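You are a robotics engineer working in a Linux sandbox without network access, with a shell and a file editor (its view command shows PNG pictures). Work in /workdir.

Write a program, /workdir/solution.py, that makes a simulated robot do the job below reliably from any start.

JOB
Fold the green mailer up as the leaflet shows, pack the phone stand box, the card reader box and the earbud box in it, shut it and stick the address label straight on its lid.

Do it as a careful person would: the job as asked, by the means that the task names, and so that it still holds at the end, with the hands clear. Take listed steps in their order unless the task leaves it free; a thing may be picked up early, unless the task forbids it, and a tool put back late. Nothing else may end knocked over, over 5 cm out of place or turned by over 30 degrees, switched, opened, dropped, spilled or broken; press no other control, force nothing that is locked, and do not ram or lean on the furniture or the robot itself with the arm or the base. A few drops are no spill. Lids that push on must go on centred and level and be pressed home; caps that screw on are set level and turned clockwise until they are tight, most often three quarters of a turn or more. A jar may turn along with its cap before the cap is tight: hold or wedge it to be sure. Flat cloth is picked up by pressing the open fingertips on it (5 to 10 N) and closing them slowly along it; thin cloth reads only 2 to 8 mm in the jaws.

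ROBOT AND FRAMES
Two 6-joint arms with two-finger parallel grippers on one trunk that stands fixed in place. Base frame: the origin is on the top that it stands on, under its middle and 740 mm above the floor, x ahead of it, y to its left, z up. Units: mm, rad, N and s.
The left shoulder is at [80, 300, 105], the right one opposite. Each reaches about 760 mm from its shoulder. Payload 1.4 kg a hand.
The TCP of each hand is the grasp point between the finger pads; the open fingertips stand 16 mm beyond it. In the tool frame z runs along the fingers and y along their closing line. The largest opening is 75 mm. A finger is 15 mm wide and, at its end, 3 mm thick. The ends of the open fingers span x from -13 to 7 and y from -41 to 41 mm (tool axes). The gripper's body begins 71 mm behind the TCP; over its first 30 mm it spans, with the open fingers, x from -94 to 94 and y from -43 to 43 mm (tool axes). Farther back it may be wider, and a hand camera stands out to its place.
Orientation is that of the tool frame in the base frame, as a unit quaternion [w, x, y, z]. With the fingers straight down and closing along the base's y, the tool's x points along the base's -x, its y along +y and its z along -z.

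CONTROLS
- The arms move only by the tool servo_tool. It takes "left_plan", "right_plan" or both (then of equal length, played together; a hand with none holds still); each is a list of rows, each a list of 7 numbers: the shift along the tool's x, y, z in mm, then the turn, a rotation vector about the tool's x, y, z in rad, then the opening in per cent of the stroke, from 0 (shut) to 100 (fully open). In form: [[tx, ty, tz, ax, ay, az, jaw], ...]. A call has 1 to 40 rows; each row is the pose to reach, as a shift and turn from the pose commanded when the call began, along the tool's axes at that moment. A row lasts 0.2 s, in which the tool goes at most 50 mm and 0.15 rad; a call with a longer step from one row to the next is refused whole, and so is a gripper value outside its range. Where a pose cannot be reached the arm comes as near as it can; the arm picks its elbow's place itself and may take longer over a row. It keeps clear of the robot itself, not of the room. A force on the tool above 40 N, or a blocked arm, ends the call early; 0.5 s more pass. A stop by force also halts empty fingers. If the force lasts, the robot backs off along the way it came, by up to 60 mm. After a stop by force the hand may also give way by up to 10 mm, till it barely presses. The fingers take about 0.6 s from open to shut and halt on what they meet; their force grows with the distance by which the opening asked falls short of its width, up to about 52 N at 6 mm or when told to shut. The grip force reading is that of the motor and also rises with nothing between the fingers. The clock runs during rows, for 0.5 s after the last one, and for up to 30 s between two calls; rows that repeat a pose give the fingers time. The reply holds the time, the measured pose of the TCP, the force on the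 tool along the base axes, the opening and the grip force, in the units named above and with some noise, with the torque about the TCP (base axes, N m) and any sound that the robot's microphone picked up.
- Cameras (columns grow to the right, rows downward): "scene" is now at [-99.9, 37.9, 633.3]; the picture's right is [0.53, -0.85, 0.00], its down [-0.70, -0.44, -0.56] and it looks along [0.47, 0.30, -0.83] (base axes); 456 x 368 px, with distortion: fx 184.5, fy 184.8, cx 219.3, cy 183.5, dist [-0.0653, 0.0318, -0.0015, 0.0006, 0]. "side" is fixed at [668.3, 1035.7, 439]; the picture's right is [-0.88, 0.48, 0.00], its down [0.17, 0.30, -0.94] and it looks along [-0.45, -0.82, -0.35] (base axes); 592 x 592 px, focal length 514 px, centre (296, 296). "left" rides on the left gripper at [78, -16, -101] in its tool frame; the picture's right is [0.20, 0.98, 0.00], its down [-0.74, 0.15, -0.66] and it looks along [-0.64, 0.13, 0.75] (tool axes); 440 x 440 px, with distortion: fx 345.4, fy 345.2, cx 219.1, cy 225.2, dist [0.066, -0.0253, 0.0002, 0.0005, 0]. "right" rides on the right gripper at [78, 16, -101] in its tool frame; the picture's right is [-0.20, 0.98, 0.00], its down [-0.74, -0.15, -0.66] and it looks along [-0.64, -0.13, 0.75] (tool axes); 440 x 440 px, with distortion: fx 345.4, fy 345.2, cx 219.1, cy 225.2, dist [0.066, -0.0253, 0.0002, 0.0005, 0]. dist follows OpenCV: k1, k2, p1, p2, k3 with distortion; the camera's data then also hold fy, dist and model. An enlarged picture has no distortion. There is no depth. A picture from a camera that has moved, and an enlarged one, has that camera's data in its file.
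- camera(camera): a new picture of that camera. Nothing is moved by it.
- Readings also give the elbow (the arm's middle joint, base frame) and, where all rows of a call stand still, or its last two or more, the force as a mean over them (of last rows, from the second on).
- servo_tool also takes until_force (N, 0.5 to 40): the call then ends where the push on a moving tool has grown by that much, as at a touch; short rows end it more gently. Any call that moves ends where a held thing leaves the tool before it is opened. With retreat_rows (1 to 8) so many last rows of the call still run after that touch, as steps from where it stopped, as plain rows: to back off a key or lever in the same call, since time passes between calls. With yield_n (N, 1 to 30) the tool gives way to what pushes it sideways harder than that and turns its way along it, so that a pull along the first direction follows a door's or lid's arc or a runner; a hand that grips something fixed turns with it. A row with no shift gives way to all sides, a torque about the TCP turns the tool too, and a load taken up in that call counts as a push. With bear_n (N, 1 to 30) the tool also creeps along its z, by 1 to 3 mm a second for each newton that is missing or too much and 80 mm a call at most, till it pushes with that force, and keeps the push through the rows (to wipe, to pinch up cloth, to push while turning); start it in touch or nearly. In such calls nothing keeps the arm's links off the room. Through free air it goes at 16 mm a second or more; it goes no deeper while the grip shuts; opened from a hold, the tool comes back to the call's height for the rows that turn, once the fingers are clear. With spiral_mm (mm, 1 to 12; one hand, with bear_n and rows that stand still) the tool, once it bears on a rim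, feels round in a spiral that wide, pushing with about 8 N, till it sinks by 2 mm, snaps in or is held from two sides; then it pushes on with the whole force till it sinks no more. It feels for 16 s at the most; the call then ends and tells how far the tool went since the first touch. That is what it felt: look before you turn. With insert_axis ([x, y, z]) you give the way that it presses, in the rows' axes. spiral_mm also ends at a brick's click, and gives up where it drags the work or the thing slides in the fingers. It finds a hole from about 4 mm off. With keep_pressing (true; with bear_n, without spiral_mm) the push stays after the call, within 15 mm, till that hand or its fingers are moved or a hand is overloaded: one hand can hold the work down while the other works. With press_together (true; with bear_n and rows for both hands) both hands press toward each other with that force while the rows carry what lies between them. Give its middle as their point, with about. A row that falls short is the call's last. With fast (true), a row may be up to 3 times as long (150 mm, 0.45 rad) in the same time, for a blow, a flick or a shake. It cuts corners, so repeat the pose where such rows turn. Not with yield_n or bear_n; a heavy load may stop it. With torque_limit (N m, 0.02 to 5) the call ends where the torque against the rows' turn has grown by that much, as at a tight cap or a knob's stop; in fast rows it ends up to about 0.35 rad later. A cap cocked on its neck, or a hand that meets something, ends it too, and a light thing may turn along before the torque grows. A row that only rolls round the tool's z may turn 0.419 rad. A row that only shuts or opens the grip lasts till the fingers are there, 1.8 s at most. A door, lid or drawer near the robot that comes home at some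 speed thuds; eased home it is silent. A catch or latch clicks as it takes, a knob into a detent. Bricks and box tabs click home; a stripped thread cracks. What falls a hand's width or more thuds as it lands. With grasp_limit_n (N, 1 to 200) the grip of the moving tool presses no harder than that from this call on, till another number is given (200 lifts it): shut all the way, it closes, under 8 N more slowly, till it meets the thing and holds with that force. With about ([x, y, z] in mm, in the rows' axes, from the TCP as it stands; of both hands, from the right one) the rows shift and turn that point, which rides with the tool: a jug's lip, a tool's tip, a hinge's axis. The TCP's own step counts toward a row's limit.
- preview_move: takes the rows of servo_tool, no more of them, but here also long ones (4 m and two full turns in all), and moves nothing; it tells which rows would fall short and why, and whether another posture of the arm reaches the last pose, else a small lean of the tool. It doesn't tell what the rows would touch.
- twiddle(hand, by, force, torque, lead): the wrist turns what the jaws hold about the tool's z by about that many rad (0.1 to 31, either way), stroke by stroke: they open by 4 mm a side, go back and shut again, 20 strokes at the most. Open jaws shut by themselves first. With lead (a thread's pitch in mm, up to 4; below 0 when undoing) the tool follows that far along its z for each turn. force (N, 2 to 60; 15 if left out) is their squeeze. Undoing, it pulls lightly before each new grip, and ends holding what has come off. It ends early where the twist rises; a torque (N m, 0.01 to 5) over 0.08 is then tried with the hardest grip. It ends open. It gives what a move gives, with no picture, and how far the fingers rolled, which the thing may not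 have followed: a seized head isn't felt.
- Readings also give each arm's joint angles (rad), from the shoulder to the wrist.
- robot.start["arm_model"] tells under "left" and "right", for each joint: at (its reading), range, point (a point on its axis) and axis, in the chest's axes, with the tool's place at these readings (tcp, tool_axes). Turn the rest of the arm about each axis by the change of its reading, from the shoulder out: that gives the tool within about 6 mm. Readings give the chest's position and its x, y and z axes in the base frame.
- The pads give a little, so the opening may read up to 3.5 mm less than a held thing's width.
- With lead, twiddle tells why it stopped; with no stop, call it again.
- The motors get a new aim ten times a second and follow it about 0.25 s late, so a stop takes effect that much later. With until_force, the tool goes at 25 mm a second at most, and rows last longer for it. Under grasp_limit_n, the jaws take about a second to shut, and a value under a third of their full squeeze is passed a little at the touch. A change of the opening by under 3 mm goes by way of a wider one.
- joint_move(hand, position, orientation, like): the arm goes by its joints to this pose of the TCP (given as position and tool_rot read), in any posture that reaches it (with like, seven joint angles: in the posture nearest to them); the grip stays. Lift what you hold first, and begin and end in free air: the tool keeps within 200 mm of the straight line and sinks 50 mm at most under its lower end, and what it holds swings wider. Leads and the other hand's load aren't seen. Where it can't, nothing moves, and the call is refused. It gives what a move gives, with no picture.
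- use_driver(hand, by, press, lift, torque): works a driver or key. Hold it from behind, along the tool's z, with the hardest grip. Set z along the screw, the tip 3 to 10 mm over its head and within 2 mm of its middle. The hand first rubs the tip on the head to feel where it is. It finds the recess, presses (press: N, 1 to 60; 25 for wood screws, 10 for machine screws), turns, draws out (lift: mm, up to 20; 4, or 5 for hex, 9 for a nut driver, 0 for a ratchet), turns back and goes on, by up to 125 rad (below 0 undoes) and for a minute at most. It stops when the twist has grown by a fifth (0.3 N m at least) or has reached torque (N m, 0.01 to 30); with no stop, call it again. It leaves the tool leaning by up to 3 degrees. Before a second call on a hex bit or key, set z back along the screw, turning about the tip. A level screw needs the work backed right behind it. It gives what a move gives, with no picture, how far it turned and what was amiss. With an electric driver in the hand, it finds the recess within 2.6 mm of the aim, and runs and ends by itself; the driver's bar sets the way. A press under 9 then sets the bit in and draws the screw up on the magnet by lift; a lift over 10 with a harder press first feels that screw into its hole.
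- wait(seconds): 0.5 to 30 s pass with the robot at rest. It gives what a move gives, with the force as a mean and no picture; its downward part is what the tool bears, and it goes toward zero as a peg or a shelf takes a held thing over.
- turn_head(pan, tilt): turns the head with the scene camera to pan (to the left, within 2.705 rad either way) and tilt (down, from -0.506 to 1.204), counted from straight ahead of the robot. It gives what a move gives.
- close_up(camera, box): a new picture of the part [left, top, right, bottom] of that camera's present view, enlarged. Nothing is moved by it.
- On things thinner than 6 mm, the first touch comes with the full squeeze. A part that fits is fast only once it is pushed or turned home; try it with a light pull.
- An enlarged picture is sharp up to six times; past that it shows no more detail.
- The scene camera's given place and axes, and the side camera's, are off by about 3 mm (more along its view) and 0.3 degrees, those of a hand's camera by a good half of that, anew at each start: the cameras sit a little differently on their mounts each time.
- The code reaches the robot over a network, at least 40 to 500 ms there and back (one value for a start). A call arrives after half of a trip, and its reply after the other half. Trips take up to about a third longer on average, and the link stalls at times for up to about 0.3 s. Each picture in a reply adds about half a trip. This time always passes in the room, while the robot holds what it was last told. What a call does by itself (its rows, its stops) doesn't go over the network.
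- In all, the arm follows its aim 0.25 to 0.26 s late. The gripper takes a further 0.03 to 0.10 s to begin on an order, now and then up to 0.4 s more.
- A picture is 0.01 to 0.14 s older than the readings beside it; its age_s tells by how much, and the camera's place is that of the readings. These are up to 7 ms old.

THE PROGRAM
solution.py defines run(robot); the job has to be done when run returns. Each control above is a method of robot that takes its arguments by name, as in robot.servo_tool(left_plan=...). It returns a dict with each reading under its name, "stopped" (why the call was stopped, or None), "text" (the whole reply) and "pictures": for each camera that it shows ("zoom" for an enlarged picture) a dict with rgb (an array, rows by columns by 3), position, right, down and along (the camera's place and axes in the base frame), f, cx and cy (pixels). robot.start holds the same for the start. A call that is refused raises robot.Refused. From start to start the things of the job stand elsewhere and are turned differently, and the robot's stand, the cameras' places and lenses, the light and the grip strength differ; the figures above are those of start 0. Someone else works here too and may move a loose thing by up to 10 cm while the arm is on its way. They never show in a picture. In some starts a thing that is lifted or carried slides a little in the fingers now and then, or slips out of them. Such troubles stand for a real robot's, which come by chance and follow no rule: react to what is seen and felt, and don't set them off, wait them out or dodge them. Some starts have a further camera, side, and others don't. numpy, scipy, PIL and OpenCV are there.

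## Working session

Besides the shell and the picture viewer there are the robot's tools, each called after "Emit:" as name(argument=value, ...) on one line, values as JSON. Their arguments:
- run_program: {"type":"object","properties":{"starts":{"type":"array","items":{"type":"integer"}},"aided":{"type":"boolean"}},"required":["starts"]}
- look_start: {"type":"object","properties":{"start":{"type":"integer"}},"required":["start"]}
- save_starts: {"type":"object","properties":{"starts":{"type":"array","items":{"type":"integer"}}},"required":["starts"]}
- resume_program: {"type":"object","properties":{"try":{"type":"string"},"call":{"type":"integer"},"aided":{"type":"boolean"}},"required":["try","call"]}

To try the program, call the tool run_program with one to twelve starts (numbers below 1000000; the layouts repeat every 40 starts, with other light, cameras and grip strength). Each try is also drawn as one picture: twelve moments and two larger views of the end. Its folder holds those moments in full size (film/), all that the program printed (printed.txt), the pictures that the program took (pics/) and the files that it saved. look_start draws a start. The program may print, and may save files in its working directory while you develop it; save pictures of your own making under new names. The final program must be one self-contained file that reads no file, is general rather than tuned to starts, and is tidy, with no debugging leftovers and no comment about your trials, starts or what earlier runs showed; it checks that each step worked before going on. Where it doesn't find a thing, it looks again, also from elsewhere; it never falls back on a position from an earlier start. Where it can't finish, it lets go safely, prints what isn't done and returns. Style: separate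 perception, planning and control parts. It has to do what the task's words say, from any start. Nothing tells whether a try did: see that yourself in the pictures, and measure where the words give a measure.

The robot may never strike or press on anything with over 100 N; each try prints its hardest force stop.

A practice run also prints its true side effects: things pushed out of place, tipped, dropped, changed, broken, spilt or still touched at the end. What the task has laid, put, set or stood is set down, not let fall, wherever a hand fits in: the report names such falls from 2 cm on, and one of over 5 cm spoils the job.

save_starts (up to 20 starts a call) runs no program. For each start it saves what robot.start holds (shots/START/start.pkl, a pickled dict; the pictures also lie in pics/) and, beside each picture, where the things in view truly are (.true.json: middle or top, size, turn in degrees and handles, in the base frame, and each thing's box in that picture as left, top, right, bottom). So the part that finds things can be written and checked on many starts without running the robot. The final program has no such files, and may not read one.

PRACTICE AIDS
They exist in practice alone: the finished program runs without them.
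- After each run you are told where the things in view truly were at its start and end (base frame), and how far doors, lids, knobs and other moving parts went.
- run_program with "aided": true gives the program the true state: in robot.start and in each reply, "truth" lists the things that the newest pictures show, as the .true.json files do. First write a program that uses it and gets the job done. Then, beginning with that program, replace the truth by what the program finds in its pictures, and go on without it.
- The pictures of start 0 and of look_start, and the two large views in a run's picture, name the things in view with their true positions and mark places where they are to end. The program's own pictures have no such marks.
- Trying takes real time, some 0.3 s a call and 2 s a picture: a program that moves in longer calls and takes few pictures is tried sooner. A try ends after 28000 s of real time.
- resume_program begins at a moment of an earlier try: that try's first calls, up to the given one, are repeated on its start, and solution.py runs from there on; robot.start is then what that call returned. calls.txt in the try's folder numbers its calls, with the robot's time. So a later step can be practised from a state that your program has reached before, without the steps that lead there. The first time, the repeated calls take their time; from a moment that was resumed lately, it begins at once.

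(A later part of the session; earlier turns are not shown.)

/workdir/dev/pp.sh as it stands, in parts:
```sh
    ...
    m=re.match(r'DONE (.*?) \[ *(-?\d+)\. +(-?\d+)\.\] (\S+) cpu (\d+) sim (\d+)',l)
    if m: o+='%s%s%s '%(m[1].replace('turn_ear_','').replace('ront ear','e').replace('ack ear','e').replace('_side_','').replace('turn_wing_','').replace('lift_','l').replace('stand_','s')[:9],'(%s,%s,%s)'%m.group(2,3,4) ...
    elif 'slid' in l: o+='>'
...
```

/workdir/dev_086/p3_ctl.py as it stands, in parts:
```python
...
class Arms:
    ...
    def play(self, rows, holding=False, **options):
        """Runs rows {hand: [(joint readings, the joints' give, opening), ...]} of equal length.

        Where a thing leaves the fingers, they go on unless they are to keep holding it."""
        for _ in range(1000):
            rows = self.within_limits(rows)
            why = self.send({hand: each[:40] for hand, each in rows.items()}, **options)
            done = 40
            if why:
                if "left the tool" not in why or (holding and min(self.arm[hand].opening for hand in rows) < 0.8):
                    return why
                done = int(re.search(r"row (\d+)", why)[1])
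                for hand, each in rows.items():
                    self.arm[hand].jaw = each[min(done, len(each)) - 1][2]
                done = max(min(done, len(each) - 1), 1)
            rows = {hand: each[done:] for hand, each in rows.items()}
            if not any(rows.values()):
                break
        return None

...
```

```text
truly, parts that move: green mailer right front ear turns from 90 (shut) to 0 (open) degrees: -0 at the start, -48.5 to -0 on the way, -20.1 at the end; green mailer front wall turns from 90 (shut) to 0 (open) degrees: 0 at the start, 0 to 153.3 on the way, 89.6 at the end; green mailer right outer wall turns from 90 (shut) to 0 (open) degrees: 0 at the start, -0.2 to 0.8 on the way, 0.1 at the end; green mailer right wall top turns from 90 (shut) to 0 (open) degrees: 0 at the start, -0.6 to 3.4 on the way, -0.5 at the end; green mailer right inner wall turns from 90 (shut) to 0 (open) degrees: 0 at the start, -1 to 55.6 on the way, 23.9 at the end; green mailer left front ear turns from 90 (shut) to 0 (open) degrees: -0 at the start, -48.5 to -0 on the way, -25.9 at the end; green mailer right back ear turns from 90 (shut) to 0 (open) degrees: 0 at the start, -1.2 to 0.2 on the way, -0 at the end; green mailer back wall turns from 90 (shut) to 0 (open) degrees: -0 at the start, -0.5 to 90.9 on the way, 41.2 at the end
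Trouble('stand_back failed')

start 49: the program ran to its end; ended at 670 s after 367 calls; force stops 0; side effects: none; picture: runs/086_start49/film.png
truly, at the start (base frame, mm): green mailer middle [296.0, 206.0, 2.0], turned 77.0 degrees; phone stand box middle [236.0, -88.0, 9.0], turned -79.0 degrees; green mailer inside top [292.0, 207.0, 3.0], turned 77.0 degrees; card reader box middle [102.0, -4.0, 9.0], turned 67.0 degrees; earbud box middle [354.0, -126.0, 10.0], turned -66.0 degrees; address label middle [48.0, 491.0, 75.0], turned 83.0 degrees; green mailer right front ear middle [415.0, 308.0, 2.0], turned to -0.0 degrees (shut 90.0, open 0.0); green mailer right outer wall middle [327.0, 338.0, 2.0], turned to 0.0 degrees (shut 90.0, open 0.0); green mailer right wall top middle [336.0, 373.0, 2.0], turned to 0.0 degrees (shut 90.0, open 0.0); green mailer front wall middle [387.0, 184.0, 2.0], turned to 0.0 degrees (shut 90.0, open 0.0); green mailer right inner wall middle [344.0, 407.0, 2.0], turned to 0.0 degrees (shut 90.0, open 0.0); green mailer right back ear middle [235.0, 351.0, 2.0], turned to 0.0 degrees (shut 90.0, open 0.0); green mailer back wall middle [204.0, 228.0, 2.0], turned to -0.0 degrees (shut 90.0, open 0.0); green mailer left front ear middle [356.0, 60.0, 2.0], turned to -0.0 degrees (shut 90.0, open 0.0); green mailer left outer wall middle [264.0, 74.0, 2.0], turned to 0.0 degrees (shut 90.0, open 0.0); green mailer right lid wing middle [141.0, 362.0, 2.0], turned to 0.0 degrees (shut 90.0, open 0.0)
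truly, at the end (base frame, mm): green mailer middle [363.0, -77.0, 3.0], turned 70.0 degrees; phone stand box middle [199.0, 594.0, 9.0], turned 0.0 degrees; green mailer inside top [359.0, -75.0, 4.0], turned 70.0 degrees; card reader box middle [351.0, -381.0, 9.0], turned 40.0 degrees; earbud box middle [341.0, -326.0, 10.0], turned -56.0 degrees; address label middle [48.0, 491.0, 75.0], turned 83.0 degrees; green mailer left front ear middle [363.0, -187.0, 38.0], turned to 82.8 degrees (shut 90.0, open 0.0); green mailer front wall middle [425.0, -100.0, 36.0], turned to 80.9 degrees (shut 90.0, open 0.0); green mailer left inner wall middle [292.0, -267.0, 18.0], turned to 25.3 degrees (shut 90.0, open 0.0); green mailer left wall top middle [303.0, -238.0, 4.0], turned to 0.7 degrees (shut 90.0, open 0.0); green mailer left outer wall middle [315.0, -204.0, 3.0], turned to 1.0 degrees (shut 90.0, open 0.0); green mailer left back ear middle [239.0, -166.0, 22.0], turned to 0.5 degrees (shut 90.0, open 0.0); green mailer right front ear middle [479.0, 14.0, 33.0], turned to -24.9 degrees (shut 90.0, open 0.0); green mailer back wall middle [282.0, -47.0, 23.0], turned to 41.8 degrees (shut 90.0, open 0.0); green mailer left lid wing middle [176.0, -131.0, 84.0], turned to 0.4 degrees (shut 90.0, open 0.0); green mailer right inner wall middle [434.0, 115.0, 16.0], turned to 23.8 degrees (shut 90.0, open 0.0)
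truly, parts that move: green mailer right front ear turns from 90 (shut) to 0 (open) degrees: -0 at the start, -46.8 to -0 on the way, -24.9 at the end; green mailer right outer wall turns from 90 (shut) to 0 (open) degrees: 0 at the start, -0.2 to 0.7 on the way, 0.4 at the end; green mailer right wall top turns from 90 (shut) to 0 (open) degrees: 0 at the start, -0.5 to 5.1 on the way, -0.3 at the end; green mailer front wall turns from 90 (shut) to 0 (open) degrees: 0 at the start, 0 to 152.9 on the way, 80.9 at the end; green mailer right inner wall turns from 90 (shut) to 0 (open) degrees: 0 at the start, -1.4 to 53.4 on the way, 23.8 at the end; green mailer right back ear turns from 90 (shut) to 0 (open) degrees: 0 at the start, -0.9 to 0.2 on the way, 0 at the end; green mailer back wall turns from 90 (shut) to 0 (open) degrees: -0 at the start, -0.2 to 89.4 on the way, 41.8 at the end; green mailer left front ear turns from 90 (shut) to 0 (open) degrees: -0 at the start, -46.8 to 139.4 on the way, 82.8 at the end
Trouble('turn_ear failed')

start 63: the program ran to its end; ended at 879 s after 444 calls; force stops 0; side effects: order on the floor; picture: runs/086_start63/film.png
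truly, at the start (base frame, mm): green mailer middle [259.0, 95.0, 2.0], turned 86.0 degrees; phone stand box middle [284.0, -264.0, 9.0], turned 64.0 degrees; green mailer inside top [255.0, 95.0, 3.0], turned 86.0 degrees; card reader box middle [3.0, -109.0, 9.0], turned 95.0 degrees; earbud box middle [328.0, -152.0, 10.0], turned -24.0 degrees; address label middle [266.0, 519.0, 75.0], turned 106.0 degrees; green mailer right front ear middle [360.0, 216.0, 2.0], turned to -0.0 degrees (shut 90.0, open 0.0); green mailer right inner wall middle [272.0, 301.0, 2.0], turned to 0.0 degrees (shut 90.0, open 0.0); green mailer right wall top middle [270.0, 266.0, 2.0], turned to 0.0 degrees (shut 90.0, open 0.0); green mailer right outer wall middle [268.0, 230.0, 2.0], turned to 0.0 degrees (shut 90.0, open 0.0); green mailer front wall middle [352.0, 89.0, 2.0], turned to 0.0 degrees (shut 90.0, open 0.0); green mailer right back ear middle [175.0, 228.0, 2.0], turned to 0.0 degrees (shut 90.0, open 0.0); green mailer left inner wall middle [246.0, -112.0, 2.0], turned to 0.0 degrees (shut 90.0, open 0.0); label feeder middle [230.0, 509.0, 38.0], turned 106.0 degrees; green mailer left front ear middle [343.0, -38.0, 2.0], turned to -0.0 degrees (shut 90.0, open 0.0); green mailer left wall top middle [248.0, -77.0, 2.0], turned to 0.0 degrees (shut 90.0, open 0.0)
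truly, at the end (base frame, mm): green mailer middle [486.0, -89.0, -723.0], turned 118.0 degrees; phone stand box middle [331.0, -445.0, 9.0], turned 45.0 degrees; card reader box middle [74.0, 620.0, 9.0], turned 180.0 degrees; earbud box middle [216.0, -343.0, 10.0], turned 52.0 degrees; address label middle [266.0, 519.0, 75.0], turned 106.0 degrees
truly, parts that move: green mailer right front ear turns from 90 (shut) to 0 (open) degrees: -0 at the start, -45.4 to -0 on the way, -24 at the end; green mailer right inner wall turns from 90 (shut) to 0 (open) degrees: 0 at the start, 0 to 55 on the way, 24.9 at the end; green mailer right wall top turns from 90 (shut) to 0 (open) degrees: 0 at the start, -0.5 to 2.9 on the way, -0.5 at the end; green mailer right outer wall turns from 90 (shut) to 0 (open) degrees: 0 at the start, -0.1 to 0.6 on the way, 0 at the end; green mailer front wall turns from 90 (shut) to 0 (open) degrees: 0 at the start, 0 to 152.8 on the way, 149.7 at the end; green mailer right back ear turns from 90 (shut) to 0 (open) degrees: 0 at the start, -3.8 to 0.3 on the way, 0.1 at the end; green mailer left inner wall turns from 90 (shut) to 0 (open) degrees: 0 at the start, -0.2 to 52.9 on the way, 18.8 at the end; green mailer left front ear turns from 90 (shut) to 0 (open) degrees: -0 at the start, -46.8 to -0 on the way, -21.3 at the end
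Trouble('turn_ear failed')

start 67: the program ran to its end; ended at 643 s after 303 calls; force stops 0; side effects: none; picture: runs/086_start67/film.png
truly, at the start (base frame, mm): green mailer middle [268.0, 213.0, 2.0], turned 70.0 degrees; phone stand box middle [322.0, -82.0, 9.0], turned -126.0 degrees; green mailer inside top [264.0, 215.0, 3.0], turned 70.0 degrees; card reader box middle [148.0, -71.0, 9.0], turned 100.0 degrees; earbud box middle [67.0, -124.0, 10.0], turned 49.0 degrees; address label middle [140.0, 504.0, 75.0], turned 89.0 degrees; green mailer right front ear middle [398.0, 303.0, 2.0], turned to -0.0 degrees (shut 90.0, open 0.0); green mailer right outer wall middle [313.0, 342.0, 2.0], turned to 0.0 degrees (shut 90.0, open 0.0); green mailer right wall top middle [325.0, 375.0, 2.0], turned to 0.0 degrees (shut 90.0, open 0.0); green mailer front wall middle [356.0, 182.0, 2.0], turned to 0.0 degrees (shut 90.0, open 0.0); green mailer right inner wall middle [337.0, 409.0, 2.0], turned to 0.0 degrees (shut 90.0, open 0.0); green mailer right back ear middle [223.0, 365.0, 2.0], turned to 0.0 degrees (shut 90.0, open 0.0); green mailer back wall middle [179.0, 245.0, 2.0], turned to -0.0 degrees (shut 90.0, open 0.0); green mailer left front ear middle [312.0, 62.0, 2.0], turned to -0.0 degrees (shut 90.0, open 0.0); green mailer left outer wall middle [222.0, 85.0, 2.0], turned to 0.0 degrees (shut 90.0, open 0.0); green mailer right lid wing middle [130.0, 386.0, 2.0], turned to 0.0 degrees (shut 90.0, open 0.0)
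truly, at the end (base frame, mm): green mailer middle [344.0, 26.0, 2.0], turned 70.0 degrees; phone stand box middle [299.0, -348.0, 9.0], turned -135.0 degrees; green mailer inside top [340.0, 27.0, 3.0], turned 70.0 degrees; card reader box middle [276.0, 574.0, 9.0], turned -135.0 degrees; earbud box middle [77.0, 670.0, 10.0], turned -134.0 degrees; address label middle [140.0, 504.0, 75.0], turned 89.0 degrees; green mailer left front ear middle [347.0, -85.0, 37.0], turned to 81.5 degrees (shut 90.0, open 0.0); green mailer left inner wall middle [276.0, -165.0, 18.0], turned to 30.3 degrees (shut 90.0, open 0.0); green mailer left wall top middle [286.0, -136.0, 2.0], turned to -0.2 degrees (shut 90.0, open 0.0); green mailer left outer wall middle [298.0, -102.0, 2.0], turned to 0.0 degrees (shut 90.0, open 0.0); green mailer front wall middle [407.0, 4.0, 33.0], turned to 80.2 degrees (shut 90.0, open 0.0); green mailer tuck flap middle [131.0, 101.0, 139.0], turned to 0.0 degrees (shut 90.0, open 0.0); green mailer left back ear middle [221.0, -66.0, 22.0], turned to 0.4 degrees (shut 90.0, open 0.0); green mailer right lid wing middle [234.0, 188.0, 82.0], turned to 0.3 degrees (shut 90.0, open 0.0); green mailer lid middle [196.0, 79.0, 82.0], turned to 0.1 degrees (shut 90.0, open 0.0); green mailer right front ear middle [459.0, 118.0, 30.0], turned to -24.2 degrees (shut 90.0, open 0.0)
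truly, parts that move: green mailer right front ear turns from 90 (shut) to 0 (open) degrees: -0 at the start, -45.6 to -0 on the way, -24.2 at the end; green mailer right outer wall turns from 90 (shut) to 0 (open) degrees: 0 at the start, -0.2 to 0.8 on the way, 0.6 at the end; green mailer right wall top turns from 90 (shut) to 0 (open) degrees: 0 at the start, -0.5 to 2.9 on the way, -0.4 at the end; green mailer front wall turns from 90 (shut) to 0 (open) degrees: 0 at the start, 0 to 152.5 on the way, 80.2 at the end; green mailer right inner wall turns from 90 (shut) to 0 (open) degrees: 0 at the start, -1.4 to 56.2 on the way, 24.1 at the end; green mailer right back ear turns from 90 (shut) to 0 (open) degrees: 0 at the start, -1.2 to 0.2 on the way, 0.1 at the end; green mailer back wall turns from 90 (shut) to 0 (open) degrees: -0 at the start, -0.2 to 86.5 on the way, 40 at the end; green mailer left front ear turns from 90 (shut) to 0 (open) degrees: -0 at the start, -45.6 to 137.7 on the way, 81.5 at the end
Trouble('turn_ear failed')

start 70: the program ran to its end; ended at 290 s after 142 calls; force stops 0; side effects: none; picture: runs/086_start70/film.png
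truly, at the start (base frame, mm): green mailer middle [259.0, 227.0, 2.0], turned 102.0 degrees; phone stand box middle [158.0, -229.0, 9.0], turned 93.0 degrees; green mailer inside top [255.0, 227.0, 3.0], turned 102.0 degrees; card reader box middle [60.0, -160.0, 9.0], turned -119.0 degrees; earbud box middle [145.0, -20.0, 10.0], turned -34.0 degrees; address label middle [61.0, 491.0, 75.0], turned 93.0 degrees; green mailer front wall middle [351.0, 247.0, 2.0], turned to 0.0 degrees (shut 90.0, open 0.0); green mailer right front ear middle [323.0, 371.0, 2.0], turned to -0.0 degrees (shut 90.0, open 0.0); green mailer left front ear middle [376.0, 122.0, 2.0], turned to -0.0 degrees (shut 90.0, open 0.0); green mailer right outer wall middle [230.0, 360.0, 2.0], turned to 0.0 degrees (shut 90.0, open 0.0); green mailer right wall top middle [223.0, 395.0, 2.0], turned to 0.0 degrees (shut 90.0, open 0.0); green mailer right inner wall middle [216.0, 430.0, 2.0], turned to 0.0 degrees (shut 90.0, open 0.0); green mailer left outer wall middle [287.0, 94.0, 2.0], turned to 0.0 degrees (shut 90.0, open 0.0); green mailer back wall middle [167.0, 208.0, 2.0], turned to -0.0 degrees (shut 90.0, open 0.0); green mailer left wall top middle [295.0, 59.0, 2.0], turned to 0.0 degrees (shut 90.0, open 0.0); green mailer right back ear middle [142.0, 333.0, 2.0], turned to 0.0 degrees (shut 90.0, open 0.0)
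truly, at the end (base frame, mm): green mailer middle [254.0, 228.0, 2.0], turned 101.0 degrees; phone stand box middle [149.0, -239.0, 9.0], turned 99.0 degrees; green mailer inside top [250.0, 228.0, 3.0], turned 101.0 degrees; card reader box middle [60.0, -160.0, 9.0], turned -119.0 degrees; earbud box middle [145.0, -20.0, 10.0], turned -34.0 degrees; address label middle [61.0, 491.0, 75.0], turned 93.0 degrees
truly, parts that move: green mailer front wall turns from 90 (shut) to 0 (open) degrees: 0 at the start, 0 to 124.9 on the way, 62.6 at the end; green mailer right front ear turns from 90 (shut) to 0 (open) degrees: -0 at the start, -0 to -0 on the way, -0 at the end; green mailer left front ear turns from 90 (shut) to 0 (open) degrees: -0 at the start, -0 to -0 on the way, 0 at the end; green mailer right outer wall turns from 90 (shut) to 0 (open) degrees: 0 at the start, 0 to 0.4 on the way, 0.2 at the end; green mailer right wall top turns from 90 (shut) to 0 (open) degrees: 0 at the start, 0 to 0 on the way, -0 at the end; green mailer right inner wall turns from 90 (shut) to 0 (open) degrees: 0 at the start, 0 to 0 on the way, -0 at the end; green mailer left outer wall turns from 90 (shut) to 0 (open) degrees: 0 at the start, 0 to 0.3 on the way, 0.3 at the end; green mailer back wall turns from 90 (shut) to 0 (open) degrees: -0 at the start, -0.1 to 0.4 on the way, -0 at the end
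Trouble('settle_in failed')

start 71: the program ran to its end; ended at 747 s after 390 calls; force stops 1, the hardest at 40 N; side effects: none; picture: runs/086_start71/film.png
truly, at the start (base frame, mm): green mailer middle [241.0, 208.0, 2.0], turned 95.0 degrees; phone stand box middle [337.0, -200.0, 9.0], turned 77.0 degrees; green mailer inside top [237.0, 208.0, 3.0], turned 95.0 degrees; card reader box middle [85.0, -82.0, 9.0], turned -69.0 degrees; earbud box middle [219.0, -109.0, 10.0], turned -165.0 degrees; address label middle [60.0, 512.0, 75.0], turned 98.0 degrees; green mailer right front ear middle [323.0, 343.0, 2.0], turned to -0.0 degrees (shut 90.0, open 0.0); green mailer front wall middle [335.0, 216.0, 2.0], turned to 0.0 degrees (shut 90.0, open 0.0); green mailer right outer wall middle [230.0, 344.0, 2.0], turned to 0.0 degrees (shut 90.0, open 0.0); green mailer right wall top middle [227.0, 380.0, 2.0], turned to 0.0 degrees (shut 90.0, open 0.0); green mailer right inner wall middle [224.0, 415.0, 2.0], turned to 0.0 degrees (shut 90.0, open 0.0); green mailer left front ear middle [344.0, 89.0, 2.0], turned to -0.0 degrees (shut 90.0, open 0.0); green mailer right back ear middle [138.0, 328.0, 2.0], turned to 0.0 degrees (shut 90.0, open 0.0); green mailer left outer wall middle [252.0, 73.0, 2.0], turned to 0.0 degrees (shut 90.0, open 0.0); green mailer back wall middle [147.0, 201.0, 2.0], turned to -0.0 degrees (shut 90.0, open 0.0); green mailer left wall top middle [255.0, 37.0, 2.0], turned to 0.0 degrees (shut 90.0, open 0.0)
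truly, at the end (base frame, mm): green mailer middle [354.0, 23.0, 2.0], turned 69.0 degrees; phone stand box middle [326.0, -373.0, 9.0], turned 0.0 degrees; green mailer inside top [350.0, 25.0, 3.0], turned 69.0 degrees; card reader box middle [173.0, 594.0, 9.0], turned 0.0 degrees; earbud box middle [301.0, 573.0, 10.0], turned -91.0 degrees; address label middle [60.0, 512.0, 75.0], turned 98.0 degrees; green mailer tuck flap middle [145.0, 103.0, 141.0], turned to 0.0 degrees (shut 90.0, open 0.0); green mailer right lid wing middle [249.0, 188.0, 83.0], turned to 0.1 degrees (shut 90.0, open 0.0); green mailer lid middle [208.0, 79.0, 83.0], turned to -0.2 degrees (shut 90.0, open 0.0); green mailer front wall middle [417.0, -1.0, 33.0], turned to 80.0 degrees (shut 90.0, open 0.0); green mailer right front ear middle [472.0, 112.0, 30.0], turned to -25.0 degrees (shut 90.0, open 0.0); green mailer back wall middle [274.0, 54.0, 23.0], turned to 40.7 degrees (shut 90.0, open 0.0); green mailer left front ear middle [355.0, -88.0, 37.0], turned to 82.0 degrees (shut 90.0, open 0.0); green mailer right back ear middle [320.0, 173.0, 22.0], turned to -0.4 degrees (shut 90.0, open 0.0); green mailer right outer wall middle [403.0, 150.0, 2.0], turned to 0.4 degrees (shut 90.0, open 0.0); green mailer left lid wing middle [166.0, -30.0, 84.0], turned to 0.8 degrees (shut 90.0, open 0.0)
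truly, parts that move: green mailer right front ear turns from 90 (shut) to 0 (open) degrees: -0 at the start, -47 to -0 on the way, -25 at the end; green mailer front wall turns from 90 (shut) to 0 (open) degrees: 0 at the start, 0 to 152.9 on the way, 80 at the end; green mailer right outer wall turns from 90 (shut) to 0 (open) degrees: 0 at the start, -0.1 to 0.5 on the way, 0.4 at the end; green mailer right wall top turns from 90 (shut) to 0 (open) degrees: 0 at the start, -0.5 to 3.7 on the way, -0.4 at the end; green mailer right inner wall turns from 90 (shut) to 0 (open) degrees: 0 at the start, -1 to 54.7 on the way, 24 at the end; green mailer left front ear turns from 90 (shut) to 0 (open) degrees: -0 at the start, -47 to 139.4 on the way, 82 at the end; green mailer right back ear turns from 90 (shut) to 0 (open) degrees: 0 at the start, -1.3 to 0.1 on the way, -0.4 at the end; green mailer left outer wall turns from 90 (shut) to 0 (open) degrees: 0 at the start, -0.2 to 0.9 on the way, 0.4 at the end
Trouble('turn_ear failed')

start 44: the program ran to its end; ended at 643 s after 290 calls; force stops 0; side effects: order left dust is still touched; picture: runs/086_start44/film.png
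truly, at the start (base frame, mm): green mailer middle [297.0, -255.0, 2.0], turned 111.0 degrees; phone stand box middle [-14.0, -482.0, 9.0], turned -131.0 degrees; green mailer inside top [293.0, -256.0, 3.0], turned 111.0 degrees; card reader box middle [118.0, -570.0, 9.0], turned -115.0 degrees; earbud box middle [243.0, -567.0, 10.0], turned 79.0 degrees; address label middle [275.0, 111.0, 75.0], turned 90.0 degrees; green mailer left front ear middle [428.0, -341.0, 2.0], turned to -0.0 degrees (shut 90.0, open 0.0); green mailer front wall middle [384.0, -222.0, 2.0], turned to 0.0 degrees (shut 90.0, open 0.0); green mailer left outer wall middle [345.0, -382.0, 2.0], turned to 0.0 degrees (shut 90.0, open 0.0); green mailer left wall top middle [357.0, -415.0, 2.0], turned to 0.0 degrees (shut 90.0, open 0.0); green mailer left inner wall middle [370.0, -448.0, 2.0], turned to 0.0 degrees (shut 90.0, open 0.0); green mailer left back ear middle [255.0, -407.0, 2.0], turned to 0.0 degrees (shut 90.0, open 0.0); green mailer back wall middle [208.0, -288.0, 2.0], turned to -0.0 degrees (shut 90.0, open 0.0); green mailer right front ear middle [338.0, -103.0, 2.0], turned to -0.0 degrees (shut 90.0, open 0.0); green mailer right outer wall middle [248.0, -128.0, 2.0], turned to 0.0 degrees (shut 90.0, open 0.0); label feeder middle [238.0, 111.0, 38.0], turned 90.0 degrees
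truly, at the end (base frame, mm): green mailer middle [327.0, -116.0, 5.0], turned 80.0 degrees; phone stand box middle [-14.0, -482.0, 9.0], turned -131.0 degrees; green mailer inside top [323.0, -115.0, 6.0], turned 80.0 degrees; card reader box middle [118.0, -570.0, 9.0], turned -115.0 degrees; earbud box middle [243.0, -567.0, 10.0], turned 79.0 degrees; address label middle [278.0, 125.0, 75.0], turned 97.0 degrees; green mailer right front ear middle [417.0, -3.0, 40.0], turned to -10.4 degrees (shut 90.0, open 0.0); green mailer right inner wall middle [362.0, 87.0, 15.0], turned to 19.2 degrees (shut 90.0, open 0.0); green mailer front wall middle [390.0, -127.0, 41.0], turned to 82.3 degrees (shut 90.0, open 0.0); green mailer right wall top middle [357.0, 54.0, 5.0], turned to -1.1 degrees (shut 90.0, open 0.0); green mailer right outer wall middle [351.0, 18.0, 5.0], turned to 0.0 degrees (shut 90.0, open 0.0); green mailer left inner wall middle [291.0, -318.0, 16.0], turned to 20.9 degrees (shut 90.0, open 0.0); green mailer right back ear middle [261.0, 25.0, 14.0], turned to 0.9 degrees (shut 90.0, open 0.0); label feeder middle [241.0, 121.0, 38.0], turned 97.0 degrees; green mailer left front ear middle [346.0, -223.0, 42.0], turned to 85.0 degrees (shut 90.0, open 0.0); green mailer left wall top middle [298.0, -285.0, 5.0], turned to -0.9 degrees (shut 90.0, open 0.0)
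truly, parts that move: green mailer left front ear turns from 90 (shut) to 0 (open) degrees: -0 at the start, -28.3 to 143.2 on the way, 85 at the end; green mailer front wall turns from 90 (shut) to 0 (open) degrees: 0 at the start, 0 to 148.4 on the way, 82.3 at the end; green mailer left outer wall turns from 90 (shut) to 0 (open) degrees: 0 at the start, -0.2 to 2 on the way, 0.1 at the end; green mailer left wall top turns from 90 (shut) to 0 (open) degrees: 0 at the start, -1.7 to 1.1 on the way, -0.9 at the end; green mailer left inner wall turns from 90 (shut) to 0 (open) degrees: 0 at the start, -0.1 to 55.9 on the way, 20.9 at the end; green mailer left back ear turns from 90 (shut) to 0 (open) degrees: 0 at the start, 0 to 1.3 on the way, 1 at the end; green mailer back wall turns from 90 (shut) to 0 (open) degrees: -0 at the start, -0.4 to 86.7 on the way, 25.1 at the end; green mailer right front ear turns from 90 (shut) to 0 (open) degrees: -0 at the start, -28.3 to 0.1 on the way, -10.4 at the end
Trouble('turn_ear failed')

start 78: the program ran to its end; ended at 660 s after 309 calls; force stops 1, the hardest at 40 N; side effects: none; picture: runs/086_start78/film.png
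truly, at the start (base frame, mm): green mailer middle [316.0, -243.0, 2.0], turned 57.0 degrees; phone stand box middle [452.0, -537.0, 9.0], turned 52.0 degrees; green mailer inside top [313.0, -241.0, 3.0], turned 57.0 degrees; card reader box middle [133.0, -519.0, 9.0], turned -14.0 degrees; earbud box middle [285.0, -597.0, 10.0], turned 28.0 degrees; address label middle [174.0, 32.0, 75.0], turned 56.0 degrees; green mailer front wall middle [395.0, -293.0, 2.0], turned to 0.0 degrees (shut 90.0, open 0.0); green mailer right front ear middle [463.0, -185.0, 2.0], turned to -0.0 degrees (shut 90.0, open 0.0); green mailer left front ear middle [326.0, -400.0, 2.0], turned to -0.0 degrees (shut 90.0, open 0.0); green mailer right outer wall middle [389.0, -128.0, 2.0], turned to 0.0 degrees (shut 90.0, open 0.0); green mailer left outer wall middle [243.0, -358.0, 2.0], turned to 0.0 degrees (shut 90.0, open 0.0); green mailer back wall middle [237.0, -192.0, 2.0], turned to -0.0 degrees (shut 90.0, open 0.0); green mailer right wall top middle [409.0, -98.0, 2.0], turned to 0.0 degrees (shut 90.0, open 0.0); green mailer right inner wall middle [428.0, -68.0, 2.0], turned to 0.0 degrees (shut 90.0, open 0.0); green mailer right back ear middle [307.0, -86.0, 2.0], turned to 0.0 degrees (shut 90.0, open 0.0); green mailer left inner wall middle [205.0, -418.0, 2.0], turned to 0.0 degrees (shut 90.0, open 0.0)
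truly, at the end (base frame, mm): green mailer middle [396.0, -270.0, 2.0], turned 28.0 degrees; phone stand box middle [452.0, -537.0, 9.0], turned 52.0 degrees; green mailer inside top [394.0, -267.0, 3.0], turned 28.0 degrees; card reader box middle [133.0, -519.0, 9.0], turned -14.0 degrees; earbud box middle [285.0, -597.0, 10.0], turned 28.0 degrees; address label middle [174.0, 32.0, 75.0], turned 56.0 degrees; green mailer right lid wing middle [425.0, -78.0, 84.0], turned to 1.2 degrees (shut 90.0, open 0.0); green mailer right back ear middle [468.0, -135.0, 22.0], turned to 0.3 degrees (shut 90.0, open 0.0); green mailer tuck flap middle [291.0, -74.0, 142.0], turned to 0.1 degrees (shut 90.0, open 0.0); green mailer lid middle [323.0, -133.0, 84.0], turned to 0.2 degrees (shut 90.0, open 0.0); green mailer right inner wall middle [577.0, -174.0, 13.0], turned to 19.4 degrees (shut 90.0, open 0.0); green mailer right wall top middle [547.0, -190.0, 2.0], turned to -0.5 degrees (shut 90.0, open 0.0); green mailer right outer wall middle [516.0, -206.0, 2.0], turned to 0.6 degrees (shut 90.0, open 0.0); green mailer back wall middle [355.0, -194.0, 23.0], turned to 40.9 degrees (shut 90.0, open 0.0); green mailer right front ear middle [540.0, -270.0, 32.0], turned to -1.1 degrees (shut 90.0, open 0.0); green mailer left lid wing middle [220.0, -187.0, 84.0], turned to 0.4 degrees (shut 90.0, open 0.0)
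truly, parts that move: green mailer front wall turns from 90 (shut) to 0 (open) degrees: 0 at the start, 0 to 141.6 on the way, 80.1 at the end; green mailer right front ear turns from 90 (shut) to 0 (open) degrees: -0 at the start, -7 to -0 on the way, -1.1 at the end; green mailer left front ear turns from 90 (shut) to 0 (open) degrees: -0 at the start, -11.2 to 137.8 on the way, 82.1 at the end; green mailer right outer wall turns from 90 (shut) to 0 (open) degrees: 0 at the start, -5.2 to 2.2 on the way, 0.6 at the end; green mailer left outer wall turns from 90 (shut) to 0 (open) degrees: 0 at the start, -2.2 to 0.6 on the way, 0.3 at the end; green mailer back wall turns from 90 (shut) to 0 (open) degrees: -0 at the start, -2.2 to 42.3 on the way, 40.9 at the end; green mailer right wall top turns from 90 (shut) to 0 (open) degrees: 0 at the start, -0.9 to 5.2 on the way, -0.5 at the end; green mailer right inner wall turns from 90 (shut) to 0 (open) degrees: 0 at the start, -0.2 to 52.7 on the way, 19.4 at the end
Trouble('turn_ear failed')

start 53: the program ran to its end; ended at 248 s after 165 calls; force stops 0; side effects: none; picture: runs/086_start53/film.png
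truly, at the start (base frame, mm): green mailer middle [246.0, 441.0, 2.0], turned -121.0 degrees; phone stand box middle [572.0, 385.0, 9.0], turned -22.0 degrees; green mailer inside top [250.0, 439.0, 3.0], turned -121.0 degrees; card reader box middle [541.0, 518.0, 9.0], turned -108.0 degrees; earbud box middle [430.0, 710.0, 10.0], turned -148.0 degrees; address label middle [141.0, 28.0, 75.0], turned -102.0 degrees; green mailer front wall middle [166.0, 490.0, 2.0], turned to 0.0 degrees (shut 90.0, open 0.0); green mailer left front ear middle [234.0, 598.0, 2.0], turned to -0.0 degrees (shut 90.0, open 0.0); green mailer left outer wall middle [317.0, 557.0, 2.0], turned to 0.0 degrees (shut 90.0, open 0.0); green mailer right front ear middle [101.0, 381.0, 2.0], turned to -0.0 degrees (shut 90.0, open 0.0); green mailer left wall top middle [336.0, 588.0, 2.0], turned to 0.0 degrees (shut 90.0, open 0.0); green mailer left inner wall middle [354.0, 618.0, 2.0], turned to 0.0 degrees (shut 90.0, open 0.0); green mailer right outer wall middle [176.0, 325.0, 2.0], turned to 0.0 degrees (shut 90.0, open 0.0); green mailer back wall middle [327.0, 392.0, 2.0], turned to -0.0 degrees (shut 90.0, open 0.0); green mailer left back ear middle [392.0, 502.0, 2.0], turned to 0.0 degrees (shut 90.0, open 0.0); green mailer right wall top middle [157.0, 294.0, 2.0], turned to 0.0 degrees (shut 90.0, open 0.0)
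truly, at the end (base frame, mm): green mailer middle [261.0, 436.0, 2.0], turned -125.0 degrees; phone stand box middle [572.0, 385.0, 9.0], turned -22.0 degrees; green mailer inside top [264.0, 434.0, 3.0], turned -125.0 degrees; card reader box middle [541.0, 518.0, 9.0], turned -108.0 degrees; earbud box middle [430.0, 710.0, 10.0], turned -148.0 degrees; address label middle [141.0, 28.0, 75.0], turned -102.0 degrees; green mailer front wall middle [185.0, 490.0, 9.0], turned to 13.6 degrees (shut 90.0, open 0.0); green mailer left front ear middle [260.0, 593.0, 9.0], turned to 0.0 degrees (shut 90.0, open 0.0); green mailer left outer wall middle [340.0, 547.0, 2.0], turned to 0.2 degrees (shut 90.0, open 0.0); green mailer right front ear middle [112.0, 385.0, 8.0], turned to -0.9 degrees (shut 90.0, open 0.0); green mailer left wall top middle [360.0, 576.0, 2.0], turned to -0.1 degrees (shut 90.0, open 0.0); green mailer left inner wall middle [381.0, 605.0, 2.0], turned to -0.1 degrees (shut 90.0, open 0.0); green mailer back wall middle [338.0, 381.0, 2.0], turned to -0.0 degrees (shut 90.0, open 0.0); green mailer right outer wall middle [182.0, 325.0, 2.0], turned to 0.1 degrees (shut 90.0, open 0.0); green mailer left back ear middle [410.0, 486.0, 2.0], turned to 0.1 degrees (shut 90.0, open 0.0); green mailer right wall top middle [161.0, 296.0, 2.0], turned to -0.1 degrees (shut 90.0, open 0.0)
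truly, parts that move: green mailer front wall turns from 90 (shut) to 0 (open) degrees: 0 at the start, 0 to 15.3 on the way, 13.6 at the end; green mailer left front ear turns from 90 (shut) to 0 (open) degrees: -0 at the start, -0 to -0 on the way, 0 at the end; green mailer left outer wall turns from 90 (shut) to 0 (open) degrees: 0 at the start, 0 to 0.5 on the way, 0.2 at the end; green mailer right front ear turns from 90 (shut) to 0 (open) degrees: -0 at the start, -0.9 to -0 on the way, -0.9 at the end; green mailer left wall top turns from 90 (shut) to 0 (open) degrees: 0 at the start, -0.1 to 0 on the way, -0.1 at the end; green mailer left inner wall turns from 90 (shut) to 0 (open) degrees: 0 at the start, -0.1 to 0 on the way, -0.1 at the end; green mailer right outer wall turns from 90 (shut) to 0 (open) degrees: 0 at the start, 0 to 0.5 on the way, 0.1 at the end; green mailer back wall turns from 90 (shut) to 0 (open) degrees: -0 at the start, -0.1 to -0 on the way, -0 at the end
Trouble('lift failed')

start 66: the program ran to its end; ended at 785 s after 416 calls; force stops 0; side effects: none; picture: runs/086_start66/film.png
truly, at the start (base frame, mm): green mailer middle [184.0, 98.0, 2.0], turned 23.0 degrees; phone stand box middle [98.0, 631.0, 9.0], turned -19.0 degrees; green mailer inside top [182.0, 102.0, 3.0], turned 23.0 degrees; card reader box middle [274.0, 535.0, 9.0], turned 73.0 degrees; earbud box middle [37.0, 487.0, 10.0], turned -164.0 degrees; address label middle [204.0, -135.0, 75.0], turned -90.0 degrees; green mailer right inner wall middle [374.0, 180.0, 2.0], turned to 0.0 degrees (shut 90.0, open 0.0); leaflet middle [574.0, 210.0, 133.0], turned -90.0 degrees; green mailer right wall top middle [342.0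, 166.0, 2.0], turned to 0.0 degrees (shut 90.0, open 0.0); green mailer right back ear middle [265.0, 233.0, 2.0], turned to 0.0 degrees (shut 90.0, open 0.0); green mailer right outer wall middle [309.0, 152.0, 2.0], turned to 0.0 degrees (shut 90.0, open 0.0); green mailer right lid wing middle [217.0, 316.0, 2.0], turned to 0.0 degrees (shut 90.0, open 0.0); label feeder middle [241.0, -135.0, 38.0], turned -90.0 degrees; green mailer right front ear middle [338.0, 63.0, 2.0], turned to -0.0 degrees (shut 90.0, open 0.0); green mailer back wall middle [147.0, 185.0, 2.0], turned to -0.0 degrees (shut 90.0, open 0.0); green mailer lid middle [111.0, 269.0, 2.0], turned to -0.0 degrees (shut 90.0, open 0.0)
truly, at the end (base frame, mm): green mailer middle [394.0, 139.0, 9.0], turned 78.0 degrees; phone stand box middle [98.0, 631.0, 9.0], turned -19.0 degrees; green mailer inside top [390.0, 140.0, 10.0], turned 78.0 degrees; card reader box middle [219.0, 648.0, 9.0], turned 45.0 degrees; earbud box middle [37.0, 487.0, 10.0], turned -164.0 degrees; address label middle [204.0, -135.0, 75.0], turned -90.0 degrees; green mailer front wall middle [463.0, 124.0, 47.0], turned to 65.7 degrees (shut 90.0, open 0.0); green mailer right front ear middle [491.0, 248.0, 45.0], turned to -3.0 degrees (shut 90.0, open 0.0); green mailer right outer wall middle [422.0, 272.0, 10.0], turned to 1.1 degrees (shut 90.0, open 0.0); leaflet middle [580.0, 209.0, 133.0], turned -91.0 degrees; green mailer right wall top middle [430.0, 307.0, 10.0], turned to 0.1 degrees (shut 90.0, open 0.0); green mailer back wall middle [304.0, 158.0, 11.0], turned to 24.2 degrees (shut 90.0, open 0.0); green mailer right back ear middle [332.0, 283.0, 11.0], turned to 0.2 degrees (shut 90.0, open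 0.0); green mailer right inner wall middle [435.0, 339.0, 24.0], turned to 23.6 degrees (shut 90.0, open 0.0); green mailer left front ear middle [426.0, 4.0, 49.0], turned to 23.4 degrees (shut 90.0, open 0.0); green mailer left outer wall middle [365.0, 6.0, 13.0], turned to 7.3 degrees (shut 90.0, open 0.0)
truly, parts that move: green mailer right inner wall turns from 90 (shut) to 0 (open) degrees: 0 at the start, 0 to 54.5 on the way, 23.6 at the end; green mailer right wall top turns from 90 (shut) to 0 (open) degrees: 0 at the start, -1.4 to 1.2 on the way, 0.1 at the end; green mailer right back ear turns from 90 (shut) to 0 (open) degrees: 0 at the start, -10.8 to 0.4 on the way, 0.2 at the end; green mailer right outer wall turns from 90 (shut) to 0 (open) degrees: 0 at the start, -0.1 to 4.5 on the way, 1.1 at the end; green mailer right lid wing turns from 90 (shut) to 0 (open) degrees: 0 at the start, 0 to 0.4 on the way, 0.3 at the end; green mailer right front ear turns from 90 (shut) to 0 (open) degrees: -0 at the start, -27.8 to 2.4 on the way, -3 at the end; green mailer back wall turns from 90 (shut) to 0 (open) degrees: -0 at the start, -0.1 to 44.6 on the way, 24.2 at the end; green mailer lid turns from 90 (shut) to 0 (open) degrees: -0 at the start, -1.7 to 0.1 on the way, 0.1 at the end
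Trouble('turn_ear failed')
```

```bash
cd /workdir/runs; cat > ../dev/v.sh <<'E'
#!/bin/sh
# short view: v.sh run starts...
r=$1; shift; for s in "$@"; do python3 - <<P
import re
o='== $s '; last=''
for l in open('/workdir/runs/${r}_start$s/log.txt'):
    m=re.match(r'DONE (.*?) call (\d+) t=(\d+) cpu=(\d+) \[ *(-?\d+)\. +(-?\d+)\.\] (\S+)',l)
    if m: o+='%s@%s '%(m[1].replace('turn_ear_','').replace('ront ear','e').replace('ack ear','e').replace('_side_','').replace('turn_wing_','').replace('lift_','l').replace('stand_','s')[:9],m[2]); last='t=%s cpu=%s'%(m[3],m[4])
    elif re.match(r'[a-z_]+: ',l): o+='[%s] '%l.split(': ',1)[1].strip()[:55]
    elif re.match(r'MISS|  STOP|  IN |   REGAIN|\w+Error',l) and 'left the tool' not in l: o+='{%s} '%l.strip()[:110]
print(o,last)
P
done
E
sh ../dev/v.sh 086 40 41 42 49 63 67 70 71 44 78 53 66; for s in 40 41 53; do ls -l --time-style=full-iso 086_start$s/ck_* | awk '{print $7,$9}' | sort | sed -n '1p;$p'; done
```

```text
== 40 survey@47 [the front panel did not stay folded] [the front panel did not stay folded] [the front panel did not stay folded] lfront@144 settle_in@213 linner-@240 linner+@259 sfront@274 lback@292 sback@293 fe-@315 [no way to do it was found] [no way to do it was found] [no way to do it was found] [no way to do it was found] [no way to do it was found]  t=600 cpu=33
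== 41 survey@47 [the front panel did not stay folded] [the front panel did not stay folded] lfront@124 settle_in@339 linner-@359 linner+@378 sfront@393 lback@413 sback@553 [the earbud box is not where it was] fe-@608 be-@645 [the front ear+ panel did not stay folded] fe+@698 be+@720 raise-@748 raise+@775 lock-@837 {STOP stopped in row 33 (right hand): the arm was blocked (upper arm on some} [stopped in row 33 (right hand): the arm was blocked (up] {MISS {'inner+': '26>1'}} {MISS {'inner+': '25>1'}} {MISS {'outer+': '60>40', 'inner+': '78>1', 'wing+': '-4>92', 'inner-': '102>87'}} [the tabs did not click] {MISS {'outer+': '69>40', 'inner+': '85>1', 'wing+': '-5>92', 'inner-': '102>87'}} {MISS {'outer+': '66>51', 'inner+': '89>3', 'wing+': '-5>92', 'inner-': '102>87'}} [the tabs did not click] [no way to do it was found] [no way to do it was found]  t=1496 cpu=73
== 42 survey@47 [the front panel did not stay folded] lfront@100 [the phone stand box is not where it was] settle_in@181 linner-@200 linner+@219 sfront@234 lback@254 [right hand out of reach, approached as far as the arm c] [right hand out of reach, approached as far as the arm c] [the front wall was not gripped] [right hand out of reach, approached as far as the arm c] [the front wall was not gripped]  t=509 cpu=18
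== 49 survey@47 lfront@77 settle_in@147 linner-@166 linner+@185 sfront@200 lback@219 sback@314 fe-@340 [no way to do it was found] [no way to do it was found] [no way to do it was found] [no way to do it was found] [no way to do it was found]  t=593 cpu=42
== 63 survey@48 lfront@72 [the phone stand box is not where it was] settle_in@174 linner-@194 linner+@213 sfront@228 {MISS {'back': '46>24'}} lback@246 [left hand out of reach, approached as far as the arm ca] {MISS {'back': '46>23'}} {MISS {'back': '85>23', 'tuck': '-0>54'}} sback@323 {MISS {'front': '90>108', 'back': '85>9', 'tuck': '-0>54', 'front ear-': '80>-21'}} fe-@353 {MISS {'front ear-': '80>-21', 'back': '85>10', 'tuck': '-0>54', 'back ear-': '80>0'}} be-@377 [the front wall was not gripped] [the front wall was not gripped] [the front wall was not gripped] [the front wall was not gripped] [the front wall was not gripped]  t=750 cpu=71
== 67 survey@48 lfront@73 [the phone stand box is not where it was] settle_in@155 [the inner- panel did not stay folded] linner-@198 linner+@214 sfront@229 lback@247 sback@248 fe-@273 [no way to do it was found] [no way to do it was found] [no way to do it was found] [no way to do it was found] [no way to do it was found]  t=558 cpu=35
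== 70 survey@47 lfront@76 [left hand out of reach, approached as far as the arm ca] [left hand out of reach, approached as far as the arm ca] [left hand out of reach, approached as far as the arm ca] [left hand out of reach, approached as far as the arm ca] [left hand out of reach, approached as far as the arm ca]  t=147 cpu=7
== 71 survey@47 {STOP stopped in row 4 (left hand): the force on the tool passed its limit a} [the front panel did not stay folded] [the front panel did not stay folded] lfront@120 settle_in@240 linner-@260 linner+@279 [the front wall was not gripped] sfront@307 lback@334 sback@335 fe-@360 [no way to do it was found] [no way to do it was found] [no way to do it was found] [no way to do it was found] [no way to do it was found]  t=667 cpu=48
== 44 survey@47 lfront@75 settle_in@76 linner-@95 linner+@114 sfront@129 {MISS {'back': '46>23'}} lback@185 [left hand out of reach, approached as far as the arm ca] [left hand out of reach, approached as far as the arm ca] [the front wall was not gripped] [left hand out of reach, approached as far as the arm ca] sback@241 fe-@265 [no way to do it was found] [no way to do it was found] [no way to do it was found] [no way to do it was found] [no way to do it was found]  t=556 cpu=91
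== 78 survey@47 {STOP stopped in row 2 (right hand): the force on the tool passed its limit} [the front panel did not stay folded] lfront@99 settle_in@100 linner-@130 [the inner+ panel did not stay folded] [the inner+ panel did not stay folded] linner+@211 {MISS {'front ear-': '-18>-1'}} sfront@226 {MISS {'front ear-': '-18>-1'}} lback@257 sback@258 fe-@279 [no way to do it was found] [no way to do it was found] [no way to do it was found] [no way to do it was found] [no way to do it was found]  t=584 cpu=33
== 53 survey@47 [the front panel did not stay folded] [the front panel did not stay folded] [the front panel did not stay folded] [the front panel did not stay folded] [the front panel did not stay folded]  t=78 cpu=6
== 66 survey@49 lfront@78 settle_in@79 linner-@109 linner+@128 sfront@143 [the mailer did not follow] {MISS {'back': '46>24'}} lback@300 {MISS {'front': '88>66', 'back': '85>28', 'front ear-': '-13>23'}} sback@334 [the front wall was not gripped] [the front wall was not gripped] [the front wall was not gripped] [the front wall was not gripped] [the front wall was not gripped]  t=612 cpu=66
12:21:58.131452287 086_start40/ck_survey_66.7.pkl
12:36:47.067489781 086_start40/ck_turn_ear_front_ear-_600.5.pkl
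12:22:05.103452581 086_start41/ck_survey_72.8.pkl
13:02:06.971553888 086_start41/ck_lock_side_-_1495.7.pkl
12:22:58.317846206 086_start53/ck_survey_77.8.pkl
12:22:58.317846206 086_start53/ck_survey_77.8.pkl
```

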